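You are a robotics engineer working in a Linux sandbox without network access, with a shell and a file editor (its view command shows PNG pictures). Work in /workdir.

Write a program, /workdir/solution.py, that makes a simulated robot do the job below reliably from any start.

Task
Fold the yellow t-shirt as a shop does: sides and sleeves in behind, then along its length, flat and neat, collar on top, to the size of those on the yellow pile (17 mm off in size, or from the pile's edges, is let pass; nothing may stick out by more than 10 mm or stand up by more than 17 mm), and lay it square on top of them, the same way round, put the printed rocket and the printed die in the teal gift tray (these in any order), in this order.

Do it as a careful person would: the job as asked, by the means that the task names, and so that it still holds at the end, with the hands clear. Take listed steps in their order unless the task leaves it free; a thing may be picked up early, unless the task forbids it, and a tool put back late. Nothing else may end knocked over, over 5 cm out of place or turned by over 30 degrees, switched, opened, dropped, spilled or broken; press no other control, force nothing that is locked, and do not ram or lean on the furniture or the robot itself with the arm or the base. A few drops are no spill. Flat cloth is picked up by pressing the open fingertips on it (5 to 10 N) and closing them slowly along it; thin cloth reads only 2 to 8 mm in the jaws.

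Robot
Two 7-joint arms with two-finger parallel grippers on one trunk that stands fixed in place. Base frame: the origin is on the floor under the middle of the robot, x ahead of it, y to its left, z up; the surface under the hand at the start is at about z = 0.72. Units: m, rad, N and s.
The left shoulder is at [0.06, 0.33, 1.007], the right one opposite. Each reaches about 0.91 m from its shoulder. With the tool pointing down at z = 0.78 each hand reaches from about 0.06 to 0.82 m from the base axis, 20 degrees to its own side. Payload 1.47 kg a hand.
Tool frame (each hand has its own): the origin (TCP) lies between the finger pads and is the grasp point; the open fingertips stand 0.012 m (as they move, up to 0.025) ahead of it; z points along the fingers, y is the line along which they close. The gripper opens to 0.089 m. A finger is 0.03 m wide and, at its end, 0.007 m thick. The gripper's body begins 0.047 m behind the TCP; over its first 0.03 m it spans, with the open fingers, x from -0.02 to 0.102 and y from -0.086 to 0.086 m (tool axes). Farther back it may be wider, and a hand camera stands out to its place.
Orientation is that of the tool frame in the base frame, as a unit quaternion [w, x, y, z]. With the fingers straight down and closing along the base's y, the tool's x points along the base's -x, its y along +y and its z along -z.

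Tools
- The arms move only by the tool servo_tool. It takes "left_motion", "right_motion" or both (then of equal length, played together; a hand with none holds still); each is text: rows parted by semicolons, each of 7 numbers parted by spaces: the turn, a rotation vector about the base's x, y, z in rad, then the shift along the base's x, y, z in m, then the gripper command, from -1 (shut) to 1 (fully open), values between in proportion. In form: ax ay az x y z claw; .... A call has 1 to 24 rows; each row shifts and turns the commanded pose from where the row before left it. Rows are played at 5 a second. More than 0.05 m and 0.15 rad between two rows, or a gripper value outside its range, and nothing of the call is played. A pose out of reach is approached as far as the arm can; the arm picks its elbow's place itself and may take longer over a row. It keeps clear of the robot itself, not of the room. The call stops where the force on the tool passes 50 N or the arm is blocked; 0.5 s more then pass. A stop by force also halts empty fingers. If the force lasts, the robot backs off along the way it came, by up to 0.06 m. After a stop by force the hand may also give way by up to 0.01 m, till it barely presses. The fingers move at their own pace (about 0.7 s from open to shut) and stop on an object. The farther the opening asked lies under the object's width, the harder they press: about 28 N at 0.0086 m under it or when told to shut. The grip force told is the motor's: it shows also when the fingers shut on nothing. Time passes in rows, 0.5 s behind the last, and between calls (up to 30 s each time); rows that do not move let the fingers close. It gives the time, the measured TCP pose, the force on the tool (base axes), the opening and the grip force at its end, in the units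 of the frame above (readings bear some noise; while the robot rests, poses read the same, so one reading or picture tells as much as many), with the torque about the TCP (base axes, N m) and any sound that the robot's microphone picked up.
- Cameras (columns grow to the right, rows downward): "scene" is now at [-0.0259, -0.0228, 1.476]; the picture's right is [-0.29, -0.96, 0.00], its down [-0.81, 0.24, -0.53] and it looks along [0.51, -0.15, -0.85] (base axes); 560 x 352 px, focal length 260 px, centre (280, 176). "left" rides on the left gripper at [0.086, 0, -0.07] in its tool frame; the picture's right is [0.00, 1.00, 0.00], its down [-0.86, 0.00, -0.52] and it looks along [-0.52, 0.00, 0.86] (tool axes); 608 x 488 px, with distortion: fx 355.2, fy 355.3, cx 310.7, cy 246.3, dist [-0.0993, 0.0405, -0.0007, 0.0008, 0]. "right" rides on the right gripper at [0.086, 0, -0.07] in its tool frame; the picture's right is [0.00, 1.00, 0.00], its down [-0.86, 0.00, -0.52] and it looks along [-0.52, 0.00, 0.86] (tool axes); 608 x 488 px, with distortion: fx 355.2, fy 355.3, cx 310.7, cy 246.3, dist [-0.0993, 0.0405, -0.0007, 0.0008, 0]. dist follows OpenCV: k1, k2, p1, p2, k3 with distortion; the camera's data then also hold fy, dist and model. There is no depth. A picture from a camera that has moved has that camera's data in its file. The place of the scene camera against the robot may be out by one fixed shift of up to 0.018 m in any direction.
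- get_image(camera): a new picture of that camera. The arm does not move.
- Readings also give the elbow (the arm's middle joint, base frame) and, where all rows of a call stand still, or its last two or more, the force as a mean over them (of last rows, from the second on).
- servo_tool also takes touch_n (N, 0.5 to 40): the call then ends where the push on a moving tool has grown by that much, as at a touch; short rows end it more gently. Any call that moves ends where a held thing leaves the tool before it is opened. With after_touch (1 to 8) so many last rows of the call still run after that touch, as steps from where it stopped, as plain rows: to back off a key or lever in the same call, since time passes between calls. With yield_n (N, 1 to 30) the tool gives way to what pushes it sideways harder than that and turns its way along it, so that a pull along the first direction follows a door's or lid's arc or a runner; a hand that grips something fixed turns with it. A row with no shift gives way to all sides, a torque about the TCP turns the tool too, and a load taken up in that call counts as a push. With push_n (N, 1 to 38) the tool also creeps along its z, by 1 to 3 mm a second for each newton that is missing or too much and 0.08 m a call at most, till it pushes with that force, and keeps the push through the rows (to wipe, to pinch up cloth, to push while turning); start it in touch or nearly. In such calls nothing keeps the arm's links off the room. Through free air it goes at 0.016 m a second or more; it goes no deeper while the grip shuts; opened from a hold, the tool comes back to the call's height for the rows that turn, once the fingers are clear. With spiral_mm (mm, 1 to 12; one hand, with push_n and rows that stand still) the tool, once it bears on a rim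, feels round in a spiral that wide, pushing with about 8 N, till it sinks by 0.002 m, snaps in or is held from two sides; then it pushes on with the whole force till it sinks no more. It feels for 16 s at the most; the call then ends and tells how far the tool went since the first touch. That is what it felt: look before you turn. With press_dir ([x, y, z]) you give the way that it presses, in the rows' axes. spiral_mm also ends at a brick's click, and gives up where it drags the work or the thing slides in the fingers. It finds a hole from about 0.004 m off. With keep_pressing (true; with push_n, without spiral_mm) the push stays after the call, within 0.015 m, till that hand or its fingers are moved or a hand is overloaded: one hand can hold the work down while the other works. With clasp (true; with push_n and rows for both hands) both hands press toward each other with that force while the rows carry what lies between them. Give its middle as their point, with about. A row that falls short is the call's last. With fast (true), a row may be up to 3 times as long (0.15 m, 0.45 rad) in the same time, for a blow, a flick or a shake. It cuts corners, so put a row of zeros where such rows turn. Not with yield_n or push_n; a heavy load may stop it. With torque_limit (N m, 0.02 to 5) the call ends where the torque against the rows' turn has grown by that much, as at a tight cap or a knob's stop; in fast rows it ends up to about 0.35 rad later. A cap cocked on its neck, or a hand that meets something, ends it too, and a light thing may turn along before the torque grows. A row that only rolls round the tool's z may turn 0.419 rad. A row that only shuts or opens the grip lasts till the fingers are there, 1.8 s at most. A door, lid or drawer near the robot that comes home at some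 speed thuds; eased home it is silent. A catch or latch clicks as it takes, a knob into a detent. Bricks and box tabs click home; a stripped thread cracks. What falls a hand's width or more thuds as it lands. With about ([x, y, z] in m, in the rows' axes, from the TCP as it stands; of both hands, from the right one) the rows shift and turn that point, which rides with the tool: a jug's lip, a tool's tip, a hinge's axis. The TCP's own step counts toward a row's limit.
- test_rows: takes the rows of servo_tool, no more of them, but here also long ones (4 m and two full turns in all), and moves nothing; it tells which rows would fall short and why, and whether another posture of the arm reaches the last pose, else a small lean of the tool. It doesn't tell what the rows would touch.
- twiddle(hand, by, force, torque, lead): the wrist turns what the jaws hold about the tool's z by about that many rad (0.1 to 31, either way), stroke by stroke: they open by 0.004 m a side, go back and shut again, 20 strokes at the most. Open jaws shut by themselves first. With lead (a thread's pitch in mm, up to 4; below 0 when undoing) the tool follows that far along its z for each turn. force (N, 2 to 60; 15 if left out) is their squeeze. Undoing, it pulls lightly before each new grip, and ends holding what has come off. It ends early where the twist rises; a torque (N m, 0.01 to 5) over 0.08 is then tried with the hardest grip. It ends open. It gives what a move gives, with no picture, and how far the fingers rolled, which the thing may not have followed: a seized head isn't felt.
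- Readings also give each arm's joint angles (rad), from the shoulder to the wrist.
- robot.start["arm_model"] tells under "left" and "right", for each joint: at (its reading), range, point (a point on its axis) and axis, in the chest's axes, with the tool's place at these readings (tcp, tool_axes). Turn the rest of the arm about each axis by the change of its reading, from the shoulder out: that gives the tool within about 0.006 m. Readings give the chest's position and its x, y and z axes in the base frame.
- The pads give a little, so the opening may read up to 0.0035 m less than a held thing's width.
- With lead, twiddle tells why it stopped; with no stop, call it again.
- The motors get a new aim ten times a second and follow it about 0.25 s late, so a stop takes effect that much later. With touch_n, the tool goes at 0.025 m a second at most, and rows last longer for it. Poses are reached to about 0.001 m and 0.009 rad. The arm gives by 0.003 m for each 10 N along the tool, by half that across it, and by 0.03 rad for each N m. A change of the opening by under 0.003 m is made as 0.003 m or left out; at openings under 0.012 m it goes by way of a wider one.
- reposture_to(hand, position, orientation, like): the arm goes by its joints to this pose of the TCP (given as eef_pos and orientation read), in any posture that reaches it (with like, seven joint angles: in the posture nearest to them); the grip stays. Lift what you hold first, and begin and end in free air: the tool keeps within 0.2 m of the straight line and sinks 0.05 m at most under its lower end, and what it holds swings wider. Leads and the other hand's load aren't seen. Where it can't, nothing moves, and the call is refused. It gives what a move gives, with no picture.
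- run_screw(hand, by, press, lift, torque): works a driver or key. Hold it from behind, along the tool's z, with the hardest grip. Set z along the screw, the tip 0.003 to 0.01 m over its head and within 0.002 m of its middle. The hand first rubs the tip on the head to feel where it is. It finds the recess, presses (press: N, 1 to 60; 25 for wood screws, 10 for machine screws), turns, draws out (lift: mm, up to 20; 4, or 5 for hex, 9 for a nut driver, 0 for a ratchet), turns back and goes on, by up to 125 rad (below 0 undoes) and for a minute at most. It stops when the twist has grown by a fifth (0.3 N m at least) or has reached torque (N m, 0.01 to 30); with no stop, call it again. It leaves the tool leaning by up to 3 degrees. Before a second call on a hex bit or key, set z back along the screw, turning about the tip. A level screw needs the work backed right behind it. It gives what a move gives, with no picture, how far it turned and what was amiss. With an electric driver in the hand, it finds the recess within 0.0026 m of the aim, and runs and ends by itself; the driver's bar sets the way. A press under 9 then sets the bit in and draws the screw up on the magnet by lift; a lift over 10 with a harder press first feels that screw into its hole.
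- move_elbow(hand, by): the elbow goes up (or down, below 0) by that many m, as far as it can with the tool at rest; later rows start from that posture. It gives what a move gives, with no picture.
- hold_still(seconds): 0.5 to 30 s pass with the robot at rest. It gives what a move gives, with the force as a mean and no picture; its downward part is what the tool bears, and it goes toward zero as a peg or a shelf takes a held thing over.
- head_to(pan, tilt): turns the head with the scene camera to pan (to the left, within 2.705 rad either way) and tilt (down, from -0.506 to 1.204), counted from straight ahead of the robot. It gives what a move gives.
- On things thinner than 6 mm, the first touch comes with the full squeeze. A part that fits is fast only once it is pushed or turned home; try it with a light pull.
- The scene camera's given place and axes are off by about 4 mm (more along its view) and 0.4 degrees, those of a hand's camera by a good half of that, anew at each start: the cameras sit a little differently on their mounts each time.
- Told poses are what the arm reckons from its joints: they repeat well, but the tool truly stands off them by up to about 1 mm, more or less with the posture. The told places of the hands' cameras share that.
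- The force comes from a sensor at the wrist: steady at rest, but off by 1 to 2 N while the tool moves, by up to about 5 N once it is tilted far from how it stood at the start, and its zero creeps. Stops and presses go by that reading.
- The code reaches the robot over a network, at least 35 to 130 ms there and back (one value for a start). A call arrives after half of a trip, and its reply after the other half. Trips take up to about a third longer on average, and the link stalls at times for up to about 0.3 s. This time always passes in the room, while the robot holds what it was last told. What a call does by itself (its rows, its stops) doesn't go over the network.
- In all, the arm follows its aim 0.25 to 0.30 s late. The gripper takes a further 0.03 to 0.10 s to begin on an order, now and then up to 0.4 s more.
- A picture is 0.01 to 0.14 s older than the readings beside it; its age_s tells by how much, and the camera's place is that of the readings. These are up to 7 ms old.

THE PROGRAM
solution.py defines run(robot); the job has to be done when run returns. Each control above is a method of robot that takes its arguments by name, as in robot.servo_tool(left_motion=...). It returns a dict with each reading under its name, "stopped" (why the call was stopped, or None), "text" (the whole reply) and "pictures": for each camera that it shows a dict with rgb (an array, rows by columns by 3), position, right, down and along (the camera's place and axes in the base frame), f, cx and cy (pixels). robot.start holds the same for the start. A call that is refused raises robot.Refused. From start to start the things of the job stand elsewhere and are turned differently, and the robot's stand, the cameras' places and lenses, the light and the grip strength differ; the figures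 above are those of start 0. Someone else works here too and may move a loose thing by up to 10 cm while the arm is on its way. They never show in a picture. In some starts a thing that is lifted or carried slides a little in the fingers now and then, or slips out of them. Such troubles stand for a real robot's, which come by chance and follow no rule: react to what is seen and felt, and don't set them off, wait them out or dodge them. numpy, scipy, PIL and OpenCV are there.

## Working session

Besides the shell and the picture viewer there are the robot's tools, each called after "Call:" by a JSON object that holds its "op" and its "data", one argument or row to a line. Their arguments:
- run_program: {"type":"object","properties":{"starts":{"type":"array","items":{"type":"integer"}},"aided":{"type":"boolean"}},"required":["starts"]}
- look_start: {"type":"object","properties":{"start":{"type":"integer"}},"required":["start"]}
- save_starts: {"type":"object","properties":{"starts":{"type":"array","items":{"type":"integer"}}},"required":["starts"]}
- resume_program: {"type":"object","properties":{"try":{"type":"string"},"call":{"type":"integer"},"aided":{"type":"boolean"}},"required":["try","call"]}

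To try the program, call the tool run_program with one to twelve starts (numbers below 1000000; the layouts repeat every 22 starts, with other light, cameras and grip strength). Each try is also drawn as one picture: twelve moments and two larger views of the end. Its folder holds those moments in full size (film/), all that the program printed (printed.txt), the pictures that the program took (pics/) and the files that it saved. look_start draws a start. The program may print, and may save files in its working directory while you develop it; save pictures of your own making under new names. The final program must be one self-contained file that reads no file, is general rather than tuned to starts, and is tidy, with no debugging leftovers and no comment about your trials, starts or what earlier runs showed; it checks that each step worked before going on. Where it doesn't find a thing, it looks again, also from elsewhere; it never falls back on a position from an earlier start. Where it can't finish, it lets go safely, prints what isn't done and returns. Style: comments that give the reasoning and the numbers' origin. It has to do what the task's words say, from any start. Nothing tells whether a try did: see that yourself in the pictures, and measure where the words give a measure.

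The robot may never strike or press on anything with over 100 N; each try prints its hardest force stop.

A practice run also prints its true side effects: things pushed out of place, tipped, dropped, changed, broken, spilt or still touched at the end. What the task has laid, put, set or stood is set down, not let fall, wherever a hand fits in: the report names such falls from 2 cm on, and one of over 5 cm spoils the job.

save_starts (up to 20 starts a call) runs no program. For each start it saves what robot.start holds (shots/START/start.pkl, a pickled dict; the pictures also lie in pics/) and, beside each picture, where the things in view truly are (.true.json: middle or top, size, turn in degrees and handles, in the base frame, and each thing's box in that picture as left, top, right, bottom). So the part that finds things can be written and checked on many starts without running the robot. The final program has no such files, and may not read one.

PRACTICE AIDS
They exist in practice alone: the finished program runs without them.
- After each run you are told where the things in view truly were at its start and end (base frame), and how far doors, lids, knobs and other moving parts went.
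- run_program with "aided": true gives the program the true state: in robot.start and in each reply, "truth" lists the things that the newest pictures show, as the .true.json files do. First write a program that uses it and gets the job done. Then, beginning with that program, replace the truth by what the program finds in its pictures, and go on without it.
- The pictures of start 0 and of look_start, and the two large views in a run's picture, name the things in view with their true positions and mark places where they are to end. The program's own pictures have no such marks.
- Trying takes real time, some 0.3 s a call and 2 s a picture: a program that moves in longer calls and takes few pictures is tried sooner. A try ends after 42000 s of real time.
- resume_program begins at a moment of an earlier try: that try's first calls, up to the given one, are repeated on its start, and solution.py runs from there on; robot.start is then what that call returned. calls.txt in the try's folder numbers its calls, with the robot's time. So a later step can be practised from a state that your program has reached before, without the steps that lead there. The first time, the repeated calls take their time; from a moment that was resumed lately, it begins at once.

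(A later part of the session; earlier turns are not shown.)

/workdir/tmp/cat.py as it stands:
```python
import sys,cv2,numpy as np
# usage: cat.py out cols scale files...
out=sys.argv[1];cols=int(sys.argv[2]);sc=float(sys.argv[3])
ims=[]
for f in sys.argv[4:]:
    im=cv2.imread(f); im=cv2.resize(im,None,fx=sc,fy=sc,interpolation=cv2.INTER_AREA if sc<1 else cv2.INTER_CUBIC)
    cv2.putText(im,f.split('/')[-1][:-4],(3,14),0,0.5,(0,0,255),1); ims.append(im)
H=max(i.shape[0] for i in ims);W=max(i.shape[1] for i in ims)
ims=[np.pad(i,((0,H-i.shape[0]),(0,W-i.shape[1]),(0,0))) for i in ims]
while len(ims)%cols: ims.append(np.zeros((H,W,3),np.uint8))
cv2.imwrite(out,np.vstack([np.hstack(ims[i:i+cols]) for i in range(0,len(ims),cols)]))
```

Call:
{"op": "run_program", "data": {
  "starts": [247,249,221,231,232,233,234,239,241,237,251,246]
}}

```text
start 247: the program ran to its end; ended at 391 s after 221 calls; force stops 0; side effects: none; picture: runs/023_start247/film.png
truly, at the start (base frame, m): yellow t-shirt middle [0.537, -0.181, 0.722], its own corners (two of the hem, then the upper outer ends) [[0.291, -0.037, 0.722], [0.322, -0.369, 0.722], [0.675, -0.422, 0.723], [0.627, 0.081, 0.723]], the middle of its top edge [0.739, -0.162, 0.722], 100% lying open; printed rocket middle [0.473, 0.209, 0.751], turned -41.0 degrees; teal gift tray top [0.662, 0.137, 0.724], turned -101.0 degrees; printed die middle [0.307, 0.114, 0.734], turned 125.0 degrees; teal gift tray middle [0.662, 0.137, 0.735], turned -101.0 degrees; folded yellow t-shirt middle [0.429, -0.581, 0.751], turned -99.0 degrees; folded yellow t-shirt middle [0.439, -0.585, 0.73], turned -102.0 degrees
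truly, at the end (base frame, m): yellow t-shirt middle [0.412, -0.575, 0.773], its own corners (two of the hem, then the upper outer ends) [[0.513, -0.572, 0.768], [0.472, -0.645, 0.771], [0.457, -0.523, 0.77], [0.428, -0.634, 0.777]], the middle of its top edge [0.52, -0.592, 0.763], 26% lying open; printed rocket middle [0.702, 0.129, 0.755], turned -20.0 degrees; teal gift tray top [0.662, 0.137, 0.724], turned -101.0 degrees; printed die middle [0.627, 0.144, 0.738], turned 169.0 degrees; teal gift tray middle [0.662, 0.137, 0.735], turned -101.0 degrees; folded yellow t-shirt middle [0.427, -0.582, 0.751], turned -98.0 degrees; folded yellow t-shirt middle [0.434, -0.592, 0.73], turned -101.0 degrees

start 249: the program ran to its end; ended at 430 s after 244 calls; force stops 0; side effects: none; picture: runs/023_start249/film.png
truly, at the start (base frame, m): yellow t-shirt middle [0.626, -0.239, 0.722], its own corners (two of the hem, then the upper outer ends) [[0.401, -0.064, 0.722], [0.389, -0.397, 0.722], [0.731, -0.495, 0.723], [0.75, 0.009, 0.723]], the middle of its top edge [0.829, -0.247, 0.722], 100% lying open; printed rocket middle [0.43, 0.232, 0.751], turned -167.0 degrees; teal gift tray top [0.566, 0.166, 0.724], turned -90.0 degrees; printed die middle [0.397, 0.003, 0.734], turned 22.0 degrees; teal gift tray middle [0.566, 0.166, 0.735], turned -90.0 degrees
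truly, at the end (base frame, m): yellow t-shirt middle [0.642, -0.651, 0.772], its own corners (two of the hem, then the upper outer ends) [[0.75, -0.658, 0.767], [0.682, -0.725, 0.773], [0.699, -0.631, 0.771], [0.633, -0.718, 0.778]], the middle of its top edge [0.747, -0.682, 0.763], 27% lying open; printed rocket middle [0.598, 0.163, 0.755], turned -167.0 degrees; teal gift tray top [0.566, 0.166, 0.724], turned -90.0 degrees; printed die middle [0.529, 0.163, 0.738], turned 91.0 degrees; teal gift tray middle [0.566, 0.166, 0.735], turned -90.0 degrees; folded yellow t-shirt middle [0.651, -0.654, 0.751], turned -109.0 degrees; folded yellow t-shirt middle [0.655, -0.657, 0.73], turned -109.0 degrees

start 221: the program ran to its end; ended at 386 s after 231 calls; force stops 0; side effects: none; picture: runs/023_start221/film.png
truly, at the start (base frame, m): yellow t-shirt middle [0.563, -0.206, 0.722], its own corners (two of the hem, then the upper outer ends) [[0.33, -0.041, 0.722], [0.333, -0.374, 0.722], [0.68, -0.457, 0.723], [0.676, 0.047, 0.723]], the middle of its top edge [0.766, -0.204, 0.722], 100% lying open; printed rocket middle [0.331, 0.102, 0.751], turned -175.0 degrees; teal gift tray top [0.494, 0.213, 0.724], turned -99.0 degrees; printed die middle [0.455, 0.04, 0.734], turned -179.0 degrees; teal gift tray middle [0.494, 0.213, 0.735], turned -99.0 degrees; folded yellow t-shirt middle [0.513, -0.597, 0.751], turned -93.0 degrees; folded yellow t-shirt middle [0.523, -0.597, 0.73], turned -96.0 degrees
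truly, at the end (base frame, m): yellow t-shirt middle [0.499, -0.595, 0.772], its own corners (two of the hem, then the upper outer ends) [[0.595, -0.576, 0.768], [0.589, -0.626, 0.774], [0.54, -0.545, 0.77], [0.528, -0.652, 0.776]], the middle of its top edge [0.609, -0.6, 0.763], 27% lying open; printed rocket middle [0.526, 0.205, 0.755], turned -154.0 degrees; teal gift tray top [0.494, 0.213, 0.724], turned -99.0 degrees; printed die middle [0.458, 0.219, 0.738], turned 171.0 degrees; teal gift tray middle [0.494, 0.213, 0.735], turned -99.0 degrees; folded yellow t-shirt middle [0.511, -0.599, 0.751], turned -91.0 degrees; folded yellow t-shirt middle [0.517, -0.602, 0.73], turned -93.0 degrees

start 231: the program ran to its end; ended at 410 s after 230 calls; force stops 0; side effects: none; picture: runs/023_start231/film.png
truly, at the start (base frame, m): yellow t-shirt middle [0.546, -0.2, 0.722], its own corners (two of the hem, then the upper outer ends) [[0.315, -0.033, 0.722], [0.315, -0.366, 0.722], [0.661, -0.452, 0.723], [0.661, 0.053, 0.723]], the middle of its top edge [0.749, -0.2, 0.722], 100% lying open; printed rocket middle [0.312, 0.064, 0.751], turned -137.0 degrees; teal gift tray top [0.603, 0.189, 0.724], turned -111.0 degrees; printed die middle [0.424, 0.038, 0.734], turned 105.0 degrees; teal gift tray middle [0.603, 0.189, 0.735], turned -111.0 degrees; folded yellow t-shirt middle [0.629, -0.604, 0.751], turned -118.0 degrees; folded yellow t-shirt middle [0.638, -0.601, 0.73], turned -121.0 degrees
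truly, at the end (base frame, m): yellow t-shirt middle [0.624, -0.607, 0.772], its own corners (two of the hem, then the upper outer ends) [[0.717, -0.634, 0.771], [0.676, -0.692, 0.774], [0.685, -0.583, 0.771], [0.628, -0.671, 0.778]], the middle of its top edge [0.718, -0.663, 0.763], 28% lying open; printed rocket middle [0.639, 0.175, 0.755], turned -98.0 degrees; teal gift tray top [0.603, 0.189, 0.724], turned -111.0 degrees; printed die middle [0.572, 0.204, 0.738], turned 160.0 degrees; teal gift tray middle [0.603, 0.189, 0.735], turned -111.0 degrees; folded yellow t-shirt middle [0.63, -0.615, 0.751], turned -116.0 degrees; folded yellow t-shirt middle [0.632, -0.614, 0.73], turned -117.0 degrees

start 232: the program ran to its end; ended at 385 s after 220 calls; force stops 0; side effects: none; picture: runs/023_start232/film.png
truly, at the start (base frame, m): yellow t-shirt middle [0.56, -0.203, 0.722], its own corners (two of the hem, then the upper outer ends) [[0.328, -0.038, 0.722], [0.33, -0.37, 0.722], [0.676, -0.454, 0.723], [0.673, 0.05, 0.723]], the middle of its top edge [0.763, -0.202, 0.722], 100% lying open; printed rocket middle [0.335, 0.222, 0.751], turned -73.0 degrees; teal gift tray top [0.562, 0.192, 0.724], turned -11.0 degrees; printed die middle [0.322, 0.041, 0.734], turned -133.0 degrees; teal gift tray middle [0.562, 0.192, 0.735], turned -11.0 degrees
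truly, at the end (base frame, m): yellow t-shirt middle [0.462, -0.628, 0.772], its own corners (two of the hem, then the upper outer ends) [[0.561, -0.622, 0.769], [0.534, -0.669, 0.773], [0.499, -0.59, 0.77], [0.484, -0.686, 0.777]], the middle of its top edge [0.571, -0.654, 0.763], 27% lying open; printed rocket middle [0.566, 0.226, 0.755], turned -145.0 degrees; teal gift tray top [0.562, 0.192, 0.724], turned -11.0 degrees; printed die middle [0.557, 0.158, 0.738], turned 169.0 degrees; teal gift tray middle [0.562, 0.192, 0.735], turned -11.0 degrees; folded yellow t-shirt middle [0.47, -0.63, 0.751], turned -99.0 degrees; folded yellow t-shirt middle [0.476, -0.638, 0.73], turned -100.0 degrees

start 233: the program ran to its end; ended at 459 s after 262 calls; force stops 0; side effects: none; picture: runs/023_start233/film.png
truly, at the start (base frame, m): yellow t-shirt middle [0.529, -0.202, 0.722], its own corners (two of the hem, then the upper outer ends) [[0.299, -0.033, 0.722], [0.296, -0.366, 0.722], [0.642, -0.455, 0.723], [0.646, 0.05, 0.723]], the middle of its top edge [0.732, -0.204, 0.722], 100% lying open; printed rocket middle [0.312, 0.079, 0.751], turned -13.0 degrees; teal gift tray top [0.597, 0.21, 0.724], turned -115.0 degrees; printed die middle [0.392, 0.127, 0.734], turned -139.0 degrees; teal gift tray middle [0.597, 0.21, 0.735], turned -115.0 degrees; folded yellow t-shirt middle [0.507, -0.587, 0.751], turned -96.0 degrees
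truly, at the end (base frame, m): yellow t-shirt middle [0.491, -0.573, 0.773], its own corners (two of the hem, then the upper outer ends) [[0.605, -0.569, 0.764], [0.457, -0.497, 0.726], [0.535, -0.548, 0.775], [0.525, -0.643, 0.767]], the middle of its top edge [0.607, -0.607, 0.764], 27% lying open; printed rocket middle [0.611, 0.205, 0.742], turned 64.0 degrees; teal gift tray top [0.597, 0.21, 0.724], turned -115.0 degrees; printed die middle [0.566, 0.226, 0.738], turned -115.0 degrees; teal gift tray middle [0.597, 0.21, 0.735], turned -115.0 degrees; folded yellow t-shirt middle [0.494, -0.593, 0.751], turned -92.0 degrees; folded yellow t-shirt middle [0.501, -0.592, 0.73], turned -93.0 degrees
  ( Missed the rocket is not in the fingers ['put_in_tray', 'carry_to'] )

start 234: the program ran to its end; ended at 400 s after 232 calls; force stops 0; side effects: none; picture: runs/023_start234/film.png
truly, at the start (base frame, m): yellow t-shirt middle [0.464, -0.149, 0.722], its own corners (two of the hem, then the upper outer ends) [[0.233, 0.018, 0.722], [0.232, -0.315, 0.722], [0.578, -0.401, 0.723], [0.58, 0.103, 0.723]], the middle of its top edge [0.667, -0.149, 0.722], 100% lying open; printed rocket middle [0.407, 0.195, 0.751], turned -94.0 degrees; teal gift tray top [0.554, 0.191, 0.724], turned -96.0 degrees; printed die middle [0.303, 0.084, 0.734], turned 93.0 degrees; teal gift tray middle [0.554, 0.191, 0.735], turned -96.0 degrees
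truly, at the end (base frame, m): yellow t-shirt middle [0.556, -0.582, 0.772], its own corners (two of the hem, then the upper outer ends) [[0.653, -0.568, 0.766], [0.615, -0.623, 0.772], [0.606, -0.533, 0.774], [0.586, -0.638, 0.78]], the middle of its top edge [0.668, -0.592, 0.763], 28% lying open; printed rocket middle [0.593, 0.183, 0.755], turned -70.0 degrees; teal gift tray top [0.554, 0.191, 0.724], turned -96.0 degrees; printed die middle [0.521, 0.195, 0.738], turned 174.0 degrees; teal gift tray middle [0.554, 0.191, 0.735], turned -96.0 degrees; folded yellow t-shirt middle [0.566, -0.588, 0.751], turned -94.0 degrees; folded yellow t-shirt middle [0.573, -0.593, 0.73], turned -95.0 degrees

start 239: the program ran to its end; ended at 417 s after 245 calls; force stops 0; side effects: none; picture: runs/023_start239/film.png
truly, at the start (base frame, m): yellow t-shirt middle [0.55, -0.247, 0.722], its own corners (two of the hem, then the upper outer ends) [[0.319, -0.08, 0.722], [0.318, -0.413, 0.722], [0.665, -0.499, 0.723], [0.665, 0.005, 0.723]], the middle of its top edge [0.753, -0.247, 0.722], 100% lying open; printed rocket middle [0.404, 0.224, 0.751], turned -169.0 degrees; teal gift tray top [0.703, 0.107, 0.724], turned -124.0 degrees; printed die middle [0.571, 0.123, 0.734], turned 48.0 degrees; teal gift tray middle [0.703, 0.107, 0.735], turned -124.0 degrees
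truly, at the end (base frame, m): yellow t-shirt middle [0.634, -0.672, 0.772], its own corners (two of the hem, then the upper outer ends) [[0.725, -0.632, 0.767], [0.721, -0.678, 0.771], [0.663, -0.618, 0.77], [0.679, -0.713, 0.776]], the middle of its top edge [0.735, -0.641, 0.763], 27% lying open; printed rocket middle [0.73, 0.087, 0.755], turned -172.0 degrees; teal gift tray top [0.703, 0.107, 0.724], turned -124.0 degrees; printed die middle [0.673, 0.127, 0.738], turned 56.0 degrees; teal gift tray middle [0.703, 0.107, 0.735], turned -124.0 degrees; folded yellow t-shirt middle [0.636, -0.667, 0.751], turned -83.0 degrees; folded yellow t-shirt middle [0.645, -0.665, 0.73], turned -85.0 degrees

start 241: the program ran to its end; ended at 383 s after 224 calls; force stops 0; side effects: none; picture: runs/023_start241/film.png
truly, at the start (base frame, m): yellow t-shirt middle [0.524, -0.201, 0.722], its own corners (two of the hem, then the upper outer ends) [[0.288, -0.04, 0.722], [0.297, -0.373, 0.722], [0.646, -0.45, 0.723], [0.632, 0.055, 0.723]], the middle of its top edge [0.727, -0.195, 0.722], 100% lying open; printed rocket middle [0.327, 0.175, 0.751], turned 106.0 degrees; teal gift tray top [0.596, 0.189, 0.724], turned -62.0 degrees; printed die middle [0.319, 0.023, 0.734], turned 162.0 degrees; teal gift tray middle [0.596, 0.189, 0.735], turned -62.0 degrees
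truly, at the end (base frame, m): yellow t-shirt middle [0.473, -0.607, 0.772], its own corners (two of the hem, then the upper outer ends) [[0.566, -0.572, 0.77], [0.563, -0.647, 0.771], [0.506, -0.55, 0.772], [0.513, -0.656, 0.776]], the middle of its top edge [0.585, -0.603, 0.763], 28% lying open; printed rocket middle [0.621, 0.206, 0.755], turned 164.0 degrees; teal gift tray top [0.596, 0.189, 0.724], turned -62.0 degrees; printed die middle [0.564, 0.174, 0.738], turned -152.0 degrees; teal gift tray middle [0.596, 0.189, 0.735], turned -62.0 degrees; folded yellow t-shirt middle [0.484, -0.609, 0.751], turned -86.0 degrees; folded yellow t-shirt middle [0.493, -0.606, 0.73], turned -87.0 degrees

start 237: the program ran to its end; ended at 317 s after 159 calls; force stops 0; side effects: none; picture: runs/023_start237/film.png
truly, at the start (base frame, m): yellow t-shirt middle [0.628, 0.298, 0.722], its own corners (two of the hem, then the upper outer ends) [[0.869, 0.146, 0.722], [0.849, 0.478, 0.722], [0.498, 0.542, 0.723], [0.529, 0.039, 0.723]], the middle of its top edge [0.425, 0.285, 0.722], 100% lying open; printed rocket middle [0.67, -0.054, 0.751], turned -35.0 degrees; teal gift tray top [0.445, -0.041, 0.724], turned 78.0 degrees; printed die middle [0.714, 0.015, 0.734], turned 31.0 degrees; teal gift tray middle [0.445, -0.041, 0.735], turned 78.0 degrees
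truly, at the end (base frame, m): yellow t-shirt middle [0.579, 0.678, 0.773], its own corners (two of the hem, then the upper outer ends) [[0.492, 0.641, 0.774], [0.499, 0.7, 0.771], [0.534, 0.626, 0.771], [0.543, 0.733, 0.777]], the middle of its top edge [0.478, 0.678, 0.763], 27% lying open; printed rocket middle [0.67, -0.054, 0.751], turned -35.0 degrees; teal gift tray top [0.445, -0.041, 0.724], turned 78.0 degrees; printed die middle [0.714, 0.015, 0.734], turned 31.0 degrees; folded yellow t-shirt middle [0.556, 0.675, 0.751], turned 95.0 degrees; folded yellow t-shirt middle [0.546, 0.673, 0.73], turned 93.0 degrees; teal gift tray middle [0.445, -0.041, 0.735], turned 78.0 degrees
  ( Trouble stopped in row 9 (left hand): the arm was blocked (arm near the other arm); the commanded pose is now the measured one ['lay_on_pile', 'carry'] )
Not done: laying it on the pile, putting the rocket and the die in the tray (stopped in row 9 (left hand): the arm was blocked (arm near the other arm); the commanded pose is now the measured one).

start 251: the program ran to its end; ended at 423 s after 233 calls; force stops 0; side effects: none; picture: runs/023_start251/film.png
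truly, at the start (base frame, m): yellow t-shirt middle [0.574, 0.241, 0.722], its own corners (two of the hem, then the upper outer ends) [[0.795, 0.062, 0.722], [0.815, 0.394, 0.722], [0.474, 0.5, 0.723], [0.445, -0.004, 0.723]], the middle of its top edge [0.371, 0.253, 0.722], 100% lying open; printed rocket middle [0.618, 0.003, 0.751], turned -72.0 degrees; teal gift tray top [0.504, -0.152, 0.724], turned 108.0 degrees; printed die middle [0.676, -0.121, 0.734], turned -53.0 degrees
truly, at the end (base frame, m): yellow t-shirt middle [0.672, 0.678, 0.772], its own corners (two of the hem, then the upper outer ends) [[0.573, 0.663, 0.766], [0.604, 0.723, 0.773], [0.613, 0.657, 0.769], [0.651, 0.73, 0.776]], the middle of its top edge [0.573, 0.688, 0.763], 29% lying open; printed rocket middle [0.469, -0.167, 0.755], turned -84.0 degrees; teal gift tray top [0.504, -0.152, 0.724], turned 108.0 degrees; printed die middle [0.538, -0.14, 0.738], turned -72.0 degrees; teal gift tray middle [0.504, -0.152, 0.735], turned 108.0 degrees

start 246: the program ran to its end; ended at 428 s after 238 calls; force stops 0; side effects: none; picture: runs/023_start246/film.png
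truly, at the start (base frame, m): yellow t-shirt middle [0.607, 0.274, 0.722], its own corners (two of the hem, then the upper outer ends) [[0.848, 0.121, 0.722], [0.828, 0.454, 0.722], [0.477, 0.518, 0.723], [0.508, 0.015, 0.723]], the middle of its top edge [0.404, 0.261, 0.722], 100% lying open; printed rocket middle [0.648, -0.04, 0.751], turned 0.0 degrees; teal gift tray top [0.53, -0.119, 0.724], turned 11.0 degrees; printed die middle [0.669, 0.046, 0.734], turned -153.0 degrees; teal gift tray middle [0.53, -0.119, 0.735], turned 11.0 degrees
truly, at the end (base frame, m): yellow t-shirt middle [0.606, 0.707, 0.773], its own corners (two of the hem, then the upper outer ends) [[0.534, 0.645, 0.767], [0.52, 0.706, 0.772], [0.57, 0.686, 0.766], [0.579, 0.723, 0.775]], the middle of its top edge [0.491, 0.692, 0.763], 29% lying open; printed rocket middle [0.539, -0.15, 0.755], turned 71.0 degrees; teal gift tray top [0.53, -0.119, 0.724], turned 11.0 degrees; printed die middle [0.524, -0.082, 0.738], turned -79.0 degrees; teal gift tray middle [0.53, -0.119, 0.735], turned 11.0 degrees
```

```bash
cd /workdir; python3 tmp/fin.py tmp/a.png 023 247,249,221,231,232,233,234,239,241,237,251,246 4
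```

```text
(no output)
```

View /workdir/tmp/a.png

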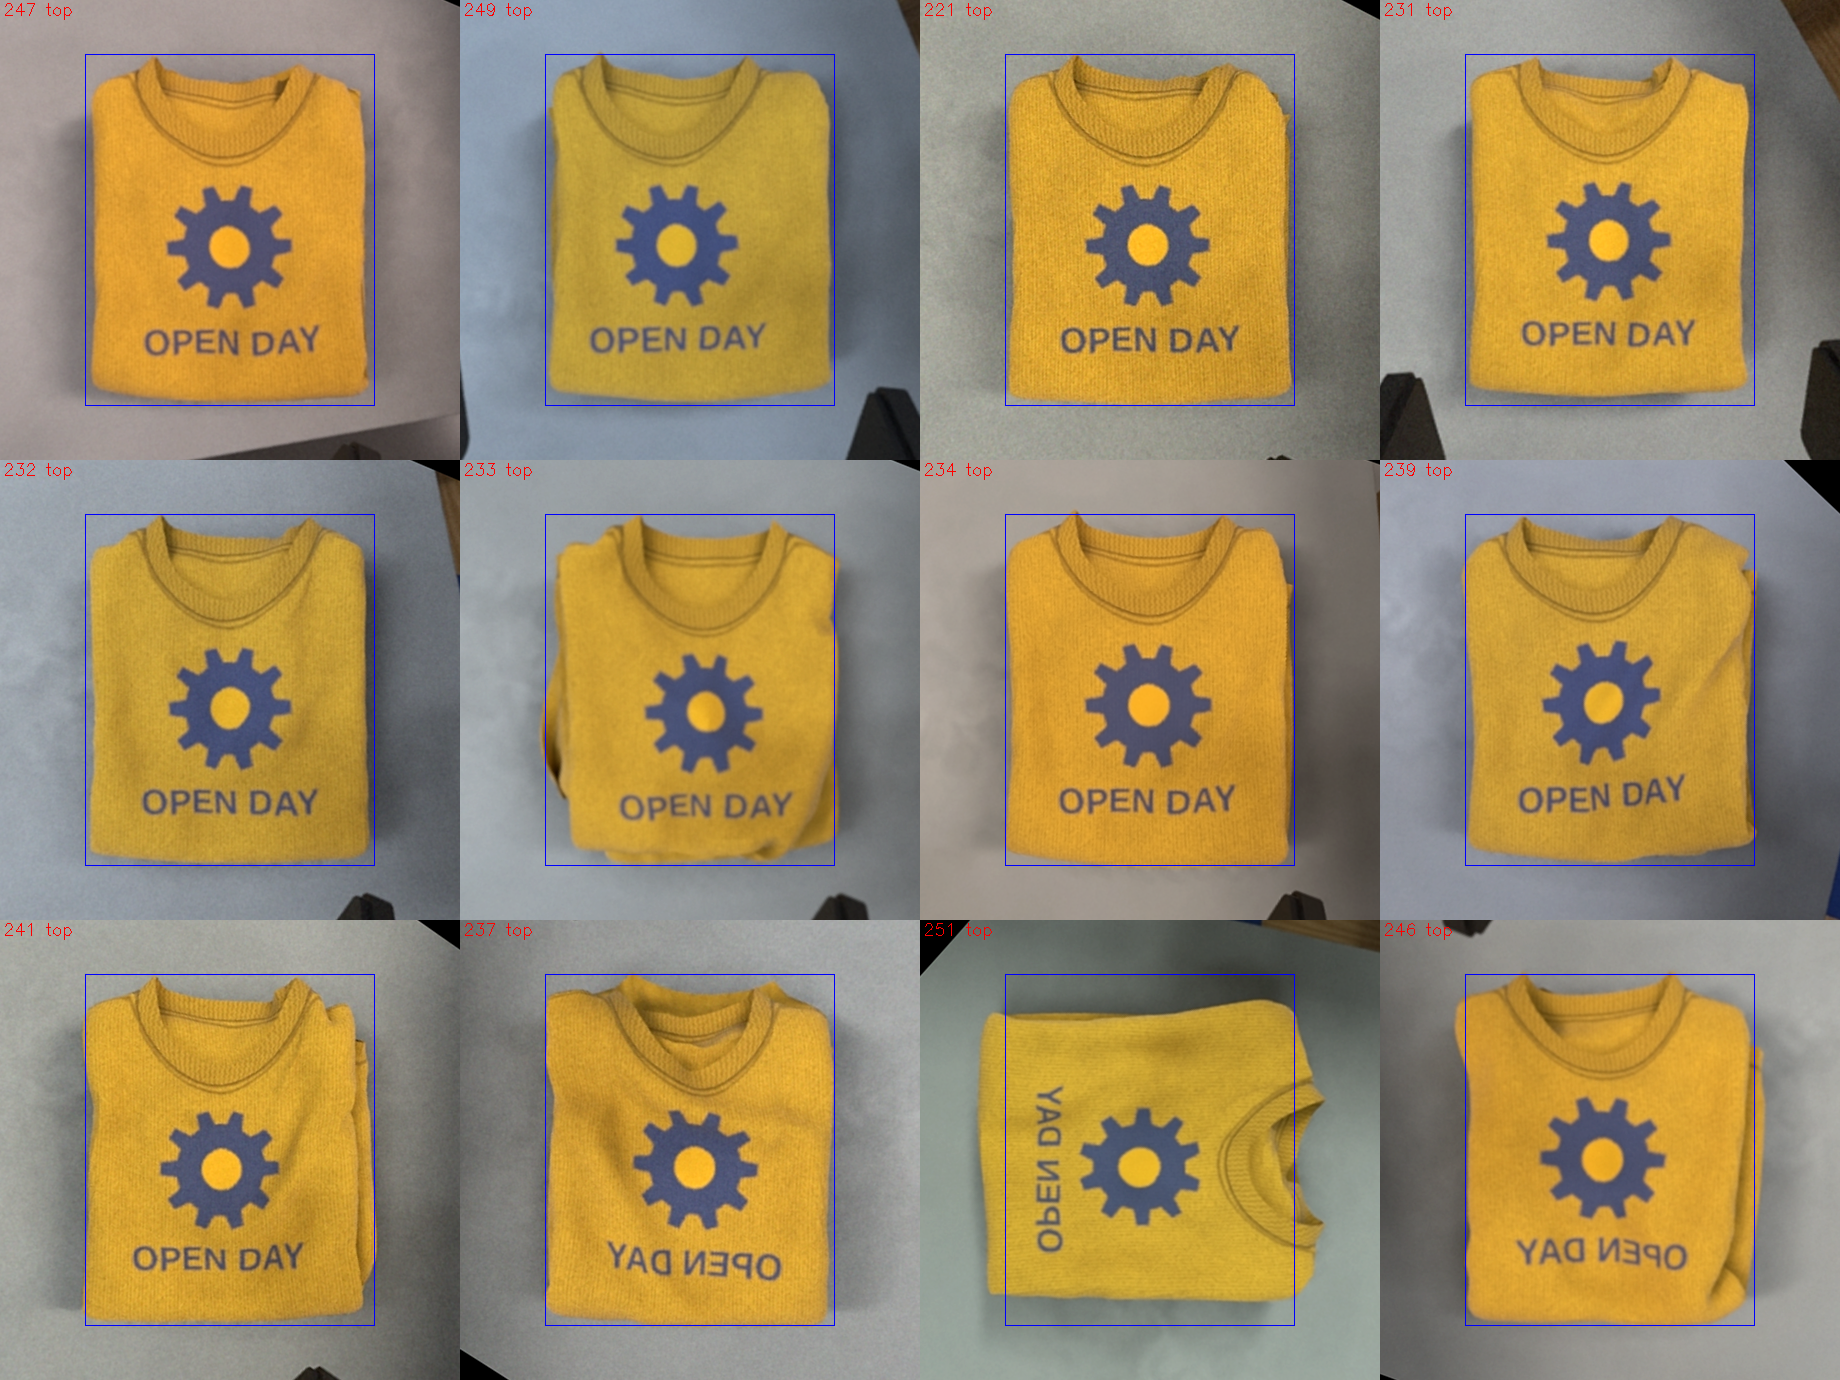

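```bash
cd /workdir; ls runs/023_start233/*.png | xargs -n1 basename | tr '\n' ' '; awk '/lay_on_pile.take_corners/{f=1} /tidy/{f=0} f' runs/023_start233/log.txt | cut -c1-170 | grep -A2 -E "pinch n=7|carry|let_go n|LOG|TROUB" | grep -v "^--"; python3 tmp/cat.py tmp/a.png 3 1 runs/023_start233/p*fold_in_length.png runs/023_start233/p*see_folded.png runs/023_start233/p*lay_on_pile.png $(ls runs/023_start233/p*tidy*.png | head -1)
```

```text
film.png p01_turn_over.png p02_turn_over.png p03_turn_over.png p04_turn_over.png p05_turn_over-take_fold_line.png p06_turn_over-take_fold_line.png p07_fold_second_side.png p08_fold_in_length.png p09_fold_in_length.png p10_fold_in_length.png p11_onto_pile-see_folded.png p12_onto_pile-see_pile.png p13_onto_pile-see_folded.png p14_onto_pile-see_pile.png p15_onto_pile-slide_pile-see_pile.png p16_onto_pile-slide_pile-see_pile.png p17_onto_pile-lay_on_pile-see_folded.png p18_onto_pile-lay_on_pile.png p19_onto_pile-lay_on_pile.png p20_onto_pile-tidy-centre_on_pile-see_pile.png p21_onto_pile-tidy-centre_on_pile-see_pile.png p22_onto_pile-see_pile.png p23_onto_pile-slide_pile-see_pile.png p24_onto_pile-slide_pile-see_pile.png p25_onto_pile-slide_pile-see_pile.png p26_fill_tray-find.png p27_fill_tray-find.png p28_fill_tray-find.png p29_fill_tray-put_in_tray.png p30_fill_tray-find.png p31_fill_tray-find.png p32_fill_tray-find.png p33_fill_tray-find.png p34_fill_tray-put_in_tray.png p35_fill_tray-put_in_tray.png p36_fill_tray-find.png p37_fill_tray-find.png p38_fill_tray-find.png p39_fill_tray-put_in_tray.png p40_fill_tray-put_in_tray.png p41_fill_tray-find.png p42_fill_tray-find.png p43_fill_tray-find.png 200.7 4706 onto_pile.lay_on_pile.take_corners.pinch n=7
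      i [ 0.599  0.007  0.008  1.388  0.106 -0.021] F=[-0.7, 0.7, 8.2] o=0.0079 q=0.4 0.7 0.2 1.7 -0.3 0.7 -1.0 T=[-0.08, -0.07, -0.03]
201.9 4792 onto_pile.lay_on_pile.take_corners.pinch n=2
211.2 5467 onto_pile.lay_on_pile.take_corners.pinch n=7
      o [ 0.569 -0.143  0.006 -4.9    0.106 -0.011] F=[-2.2, 0.7, 7.7] o=0.0056 q=-0.1 0.6 0.4 2.0 -0.5 0.6 2.5 T=[0.1, -0.04, 0.04]
212.4 5585 onto_pile.lay_on_pile.take_corners.pinch n=2
215.3 5807 onto_pile.lay_on_pile.take_corners.pinch.let_go n=5
      o [ 0.526 -0.137  0.034 -4.897  0.098 -0.015] F=[0.3, -0.1, -0.4] o=0.0248 q=-0.1 0.4 0.5 2.2 -0.5 0.6 2.5 T=[0.02, 0.06, 0.01]
216.3 5880 onto_pile.lay_on_pile.take_corners.pinch n=2
220.7 6226 onto_pile.lay_on_pile.take_corners.pinch n=7
      o [ 0.573 -0.145  0.004 -4.892  0.099 -0.022] F=[-0.8, 0.5, 6.4] o=0.0043 q=-0.1 0.6 0.4 2.0 -0.5 0.6 2.5 T=[0.13, 0.05, 0.01]
221.8 6308 onto_pile.lay_on_pile.take_corners.pinch n=2
224.4 6498 onto_pile.lay_on_pile.take_corners.pinch.let_go n=5
      o [ 0.53  -0.139  0.034 -4.898  0.088 -0.028] F=[0.2, -0.1, -0.3] o=0.0244 q=-0.1 0.4 0.5 2.2 -0.5 0.6 2.5 T=[0.01, 0.04, 0.0]
225.5 6571 onto_pile.lay_on_pile.take_corners.pinch n=2
230.0 6829 onto_pile.lay_on_pile.take_corners.pinch n=7
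      o [ 0.58  -0.145  0.005 -4.905  0.101 -0.018] F=[-2.5, -0.9, 10.7] o=0.004 q=-0.1 0.6 0.4 2.0 -0.5 0.6 2.5 T=[0.16, 0.06, 0.03]
231.0 6880 onto_pile.lay_on_pile.take_corners.pinch n=2
233.1 6988 onto_pile.lay_on_pile.carry n=3
      i [ 0.622  0.006  0.077  1.381  0.171 -0.181] F=[-0.1, -0.1, -0.1] o=0.0076 q=0.2 0.6 0.3 1.7 -0.2 0.6 -1.2 T=[0.01, -0.01, -0.01]
      o [ 0.604 -0.153  0.079 -4.906  0.21   0.105] F=[0.2, 0.0, -0.8] o=0.0036 q=-0.2 0.4 0.5 2.1 -0.4 0.5 2.3 T=[0.04, 0.05, 0.0]
LOG yellow_area 0.0000
238.8 7238 onto_pile.lay_on_pile.carry n=24
      i [ 0.259 -0.3    0.215  1.663 -0.128 -0.182] F=[0.4, 0.2, -0.5] o=0.0076 q=0.9 0.6 0.4 1.3 -0.1 1.1 -0.2 T=[-0.06, -0.02, -0.06]
      o [ 0.283 -0.459  0.216 -4.633 -0.174  0.109] F=[0.3, 0.1, -0.4] o=0.0023 q=-0.8 -0.6 0.2 2.5 0.1 1.4 0.8 T=[0.01, 0.02, -0.03]
LOG print_of [ 0.384 -0.36 ]
241.6 7361 onto_pile.lay_on_pile.carry n=5
      i [ 0.312 -0.288  0.158  1.659 -0.133 -0.178] F=[-0.1, -0.3, -0.6] o=0.0076 q=0.8 0.7 0.4 1.3 -0.1 1.0 -0.3 T=[0.02, -0.05, -0.07]
      o [ 0.337 -0.448  0.159 -4.627 -0.176  0.107] F=[0.0, -0.4, -0.1] o=0.0023 q=-0.8 -0.3 0.3 2.5 0.1 1.1 1.0 T=[0.07, -0.01, -0.04]
243.9 7480 onto_pile.lay_on_pile.carry n=8
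      i [ 0.423 -0.264  0.062  1.663 -0.282 -0.217] F=[-0.1, -0.2, 0.5] o=0.0076 q=0.7 1.0 0.4 1.0 -0.0 1.1 -0.6 T=[0.0, -0.04, -0.05]
      o [ 0.45  -0.423  0.061 -4.626 -0.323  0.07 ] F=[-0.1, -0.1, 0.0] o=0.0023 q=-0.6 0.3 0.4 2.1 -0.1 1.0 1.4 T=[0.02, -0.02, -0.02]
246.5 7580 onto_pile.lay_on_pile.let_go n=6
      i [ 0.494 -0.245  0.064  1.663 -0.231 -0.274] F=[0.1, -0.2, -0.1] o=0.0505 q=0.6 1.1 0.4 0.9 -0.0 1.1 -0.7 T=[0.02, 0.02, -0.01]
      o [ 0.518 -0.404  0.066 -4.626 -0.323  0.07 ] F=[0.2, -0.2, -0.1] o=0.0495 q=-0.6 0.5 0.4 1.9 -0.2 1.2 1.5 T=[0.03, 0.02, -0.01]
```

View /workdir/tmp/a.png

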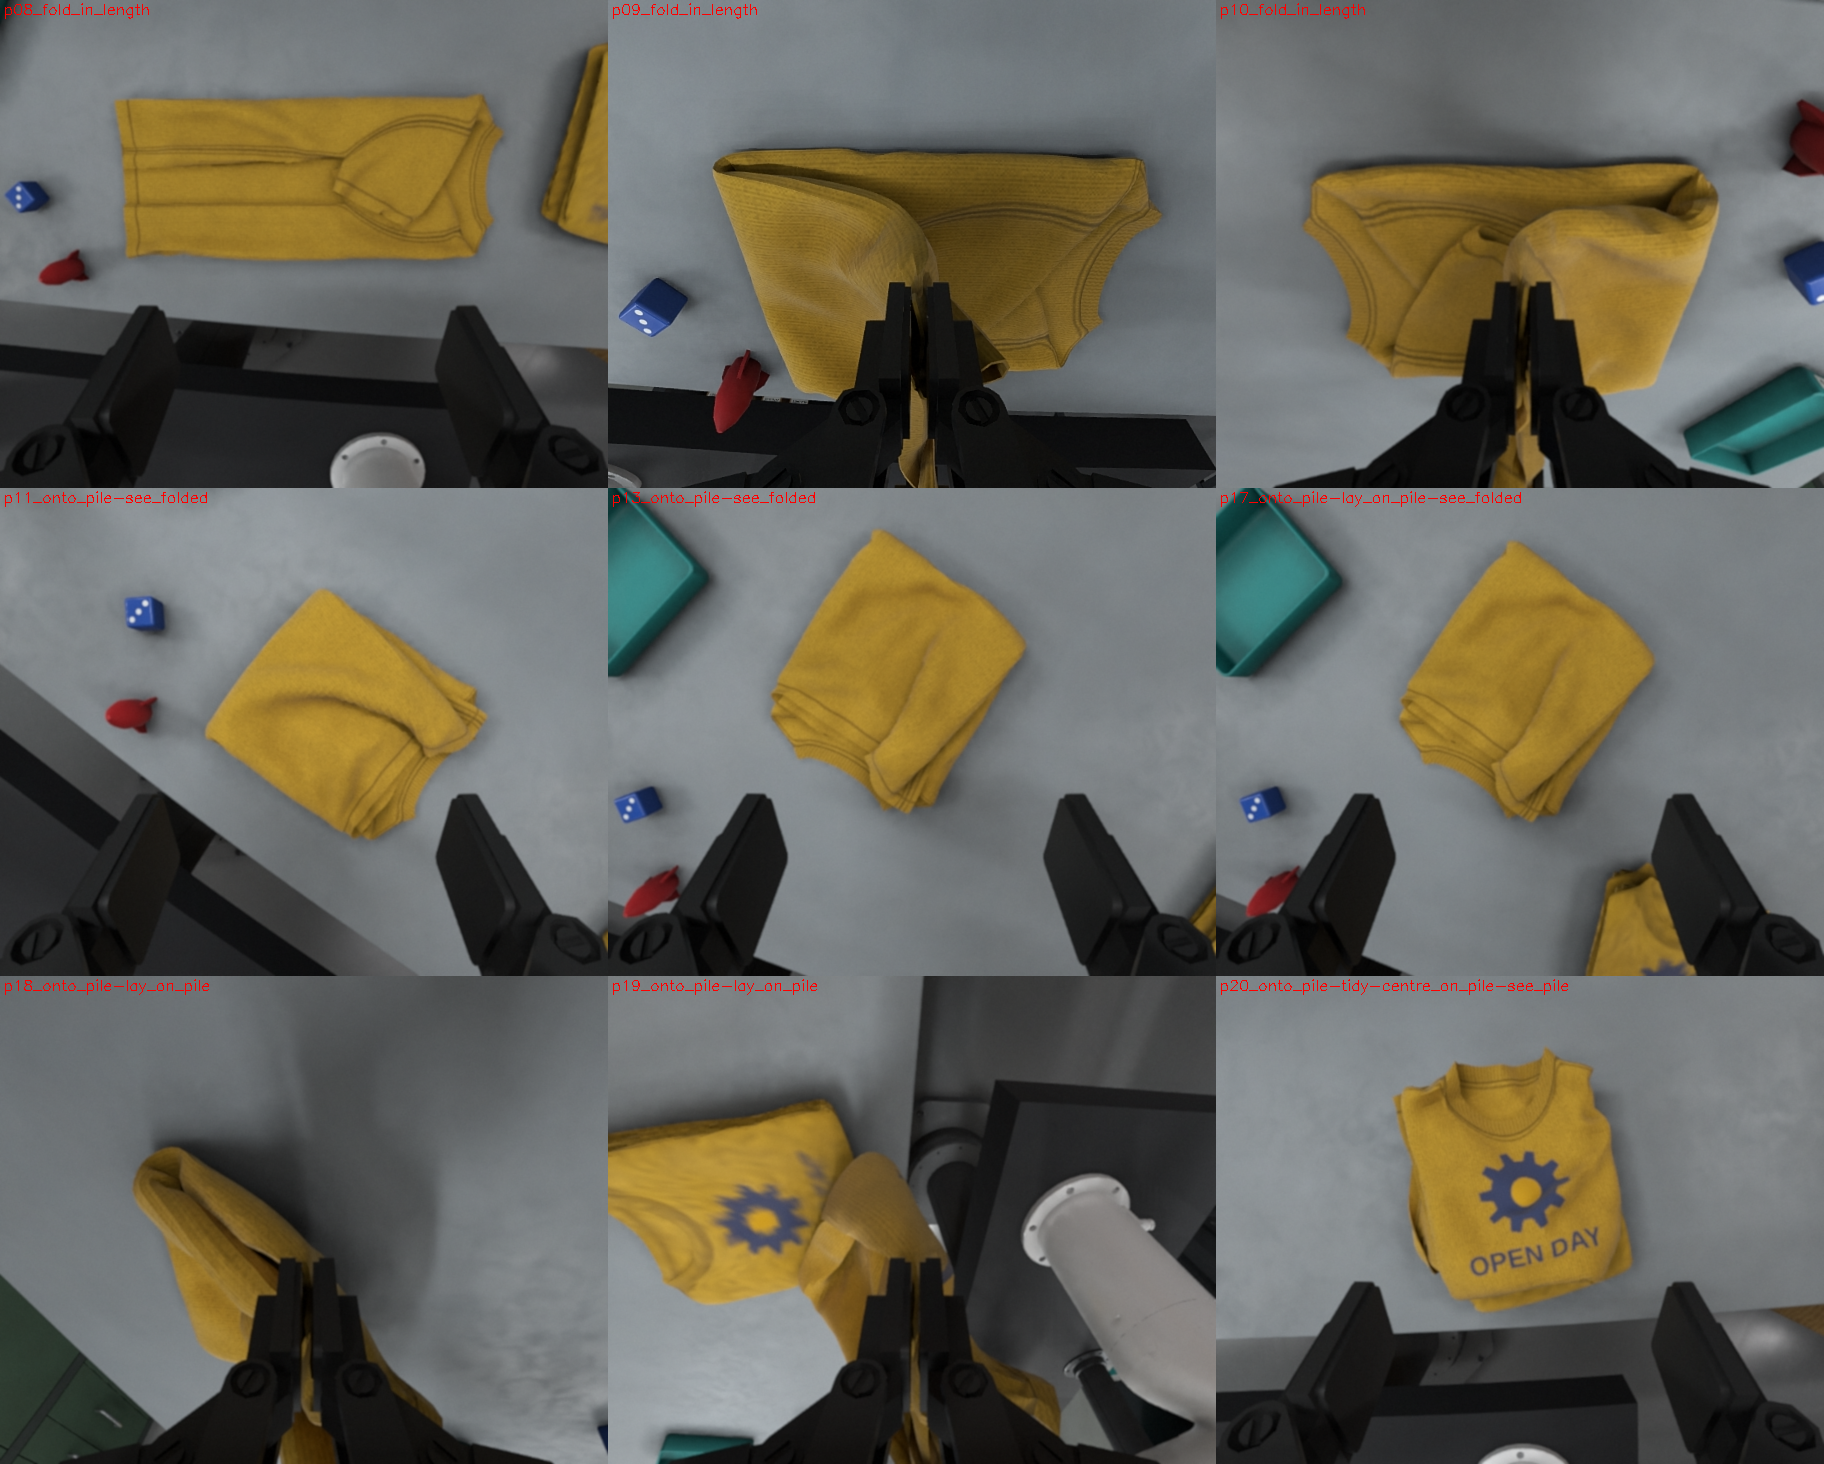

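```bash
cd /workdir; awk '/lay_on_pile.take_corners/{f=1} f' runs/023_start237/log.txt | cut -c1-230 | grep -A3 -E "pinch n=7|carry|let_go n|LOG|TROUB|put_down" | grep -v "^--" | head -80
```

```text
241.6 4776 onto_pile.lay_on_pile.take_corners.pinch n=7
      i [ 0.607 -0.152  0.009  1.792  0.102  0.013] F=[-1.3, 1.0, 6.2] o=0.0076 q=0.7 1.2 0.2 0.8 -0.3 1.1 -0.5 T=[-0.01, 0.04, 0.0]
242.7 4857 onto_pile.lay_on_pile.take_corners.pinch n=2
      i [ 0.607 -0.15   0.029  1.789  0.097  0.025] F=[0.5, 0.8, 0.0] o=0.0072 q=0.7 1.2 0.2 0.8 -0.3 1.1 -0.5 T=[-0.09, 0.03, -0.01]
251.1 5400 onto_pile.lay_on_pile.take_corners.pinch n=7
      o [ 0.64  -0.295  0.007 -4.485  0.098  0.027] F=[-2.0, 0.5, 7.3] o=0.0072 q=-0.3 0.6 0.3 1.9 -0.3 0.6 1.6 T=[-0.11, 0.03, -0.03]
252.2 5486 onto_pile.lay_on_pile.take_corners.pinch n=2
      o [ 0.639 -0.295  0.028 -4.494  0.095  0.019] F=[0.2, -0.1, 0.0] o=0.0072 q=-0.3 0.6 0.4 1.9 -0.3 0.6 1.6 T=[0.02, 0.01, -0.01]
254.0 5631 onto_pile.lay_on_pile.carry n=2
      i [ 0.631 -0.142  0.078  1.792  0.227 -0.092] F=[0.8, 0.6, 0.1] o=0.0068 q=0.6 0.9 0.2 1.1 -0.3 0.9 -0.5 T=[-0.06, 0.13, -0.01]
      o [ 0.665 -0.291  0.08  -4.485  0.156  0.183] F=[-0.1, -0.2, 0.0] o=0.0072 q=-0.4 0.6 0.5 1.8 -0.1 0.6 1.4 T=[0.04, 0.02, 0.0]
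PIC p20_onto_pile-lay_on_pile
LOG yellow_area 0.0000
258.8 5979 onto_pile.lay_on_pile.carry n=16
      i [ 0.499 -0.298  0.237  2.019  0.271 -0.23 ] F=[1.0, 0.8, -0.2] o=0.0068 q=0.9 0.9 0.2 0.9 -0.3 1.1 -0.0 T=[-0.11, 0.14, 0.05]
      o [ 0.563 -0.435  0.238 -4.265  0.065  0.189] F=[0.1, -0.1, -0.2] o=0.0072 q=-0.8 0.1 0.5 1.9 0.1 1.1 0.8 T=[0.03, 0.02, 0.06]
PIC p21_onto_pile-lay_on_pile
LOG print_of [ 0.426 -0.419]
261.4 6170 onto_pile.lay_on_pile.carry n=5
      i [ 0.449 -0.322  0.18   2.018  0.242 -0.169] F=[0.9, 0.8, 0.0] o=0.0068 q=1.0 0.9 0.2 0.9 -0.3 1.1 0.1 T=[-0.1, 0.12, 0.04]
      o [ 0.514 -0.46   0.181 -4.263  0.069  0.193] F=[-0.2, -0.2, -0.3] o=0.0072 q=-0.8 0.1 0.4 2.1 0.2 1.0 0.6 T=[0.04, -0.02, 0.05]
264.2 6390 onto_pile.lay_on_pile.carry n=9
      i [ 0.345 -0.371  0.074  2.019  0.313 -0.106] F=[-1.2, 1.3, -0.5] o=0.0068 q=1.2 1.1 0.1 0.9 -0.4 1.0 0.3 T=[-0.12, -0.09, 0.01]
      o [ 0.414 -0.509  0.077 -4.262  0.156  0.234] F=[-0.2, -0.1, 0.1] o=0.0072 q=-0.9 0.0 0.3 2.5 0.4 0.7 0.2 T=[0.05, 0.02, 0.04] 
   TEXT ['stops so far: 1', 'stopped in row 9 (left hand): the arm was blocked (arm near the other arm); the commanded pose is now the measured one']
TROUBLE Trouble ('stopped in row 9 (left hand): the arm was blocked (arm near the other arm); the commanded pose is now the measured one',) onto_pile.lay_on_pile.carry
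Traceback (most recent call last):
  File "solution.py", line 1368, in onto_pile
    attempt(fetch_and_lay)
  File "solution.py", line 794, in carry
    rig.move({hand: [within_reach(hand, q, aside if hand == INNER else None) for q in path]
    ~~~~~~~~^^^^^^^^^^^^^^^^^^^^^^^^^^^^^^^^^^^^^^^^^^^^^^^^^^^^^^^^^^^^^^^^^^^^^^^^^^^^^^^
266.1 6568 onto_pile.put_down.put_down n=4
      i [ 0.348 -0.371  0.056  2.024  0.317 -0.106] F=[-0.2, 0.6, 2.8] o=0.0072 q=1.2 1.1 0.1 0.9 -0.4 1.0 0.3 T=[0.01, 0.09, 0.03]
      o [ 0.415 -0.508  0.054 -4.259  0.156  0.234] F=[-0.3, 0.6, 0.8] o=0.0072 q=-0.9 0.1 0.3 2.5 0.5 0.6 0.1 T=[-0.03, 0.0, 0.02] 
   TEXT ['stops so far: 1', "stopped in row 2 (right hand): the force on the tool changed by as much as was asked; the commanded pose now lies on the row's line, as far along as the tool got"]
268.8 6711 onto_pile.put_down.put_down n=3
      i [ 0.349 -0.37   0.056  2.024  0.316 -0.105] F=[0.7, 0.4, 0.4] o=0.0272 q=1.2 1.1 0.1 0.9 -0.4 1.0 0.3 T=[-0.07, 0.12, -0.01]
      o [ 0.414 -0.509  0.054 -4.26   0.156  0.234] F=[-0.3, 0.1, 0.1] o=0.0276 q=-0.9 0.1 0.3 2.5 0.5 0.6 0.1 T=[0.02, -0.04, 0.0] 
   TEXT ['stops so far: 1']
269.8 6750 onto_pile.put_down.put_down.rise n=2
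      i [ 0.349 -0.369  0.13   2.024  0.326 -0.123] F=[0.8, 0.2, -0.4] o=0.0272 q=1.2 1.0 0.1 0.9 -0.4 1.1 0.3 T=[-0.04, 0.13, 0.0]
      o [ 0.414 -0.509  0.13  -4.26   0.158  0.233] F=[-0.2, -0.1, -0.4] o=0.0276 q=-0.9 -0.1 0.3 2.5 0.4 0.8 0.2 T=[0.01, -0.04, 0.01] 
   TEXT ['stops so far: 1']
LOG print_of [ 0.431 -0.411]
LOG see_pile Pile([ 0.42  -0.421] -152.7 0.246 0.200 [ 0.431 -0.411])
LOG next_push Push(side 1 0.271 -0.44)
279.1 6793 onto_pile.slide_pile.make_push.travel n=8
      o [ 0.36  -0.304  0.131 -4.239  0.073 -0.134] F=[0.0, -0.1, 0.5] o=0.0888 q=-0.8 -0.8 1.0 2.8 0.7 1.0 0.8 T=[0.04, -0.01, 0.02] 
   TEXT ['stops so far: 1']
LOG print_of [ 0.507 -0.661]
LOG see_pile Pile([ 0.494 -0.667] -174.2 0.244 0.201 [ 0.507 -0.661])
LOG next_push Push(side 1 0.016 -0.03)
295.1 6969 onto_pile.slide_pile.make_push.travel n=8
      o [ 0.48  -0.536  0.13  -4.615  0.019 -0.155] F=[0.0, 0.1, 0.2] o=0.0888 q=-0.8 0.1 0.4 2.3 -0.2 0.7 1.2 T=[-0.01, -0.02, 0.0] 
   TEXT ['stops so far: 1']
LOG print_of [ 0.512 -0.676]
LOG see_pile Pile([ 0.499 -0.682] -171.8 0.245 0.201 [ 0.512 -0.676])
LOG next_push Push(side 2 0.068 -0.22)
307.6 7047 onto_pile.slide_pile.make_push.travel n=8
      o [ 0.347 -0.704  0.13  -2.995  0.149  0.019] F=[0.1, 0.1, 0.5] o=0.0888 q=-0.9 0.1 -0.1 2.3 0.2 0.7 -1.3 T=[0.01, 0.01, 0.0] 
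   TEXT ['stops so far: 1']
LOG print_of [ 0.583 -0.674]
LOG see_pile Pile([ 0.569 -0.677] 178.1 0.245 0.201 [ 0.583 -0.674])
LOG next_push None
Traceback (most recent call last):
  File "solution.py", line 1510, in run
    onto_pile(rig, layout, *place)
  File "solution.py", line 794, in carry
    rig.move({hand: [within_reach(hand, q, aside if hand == INNER else None) for q in path]
    ~~~~~~~~^^^^^^^^^^^^^^^^^^^^^^^^^^^^^^^^^^^^^^^^^^^^^^^^^^^^^^^^^^^^^^^^^^^^^^^^^^^^^^^
```

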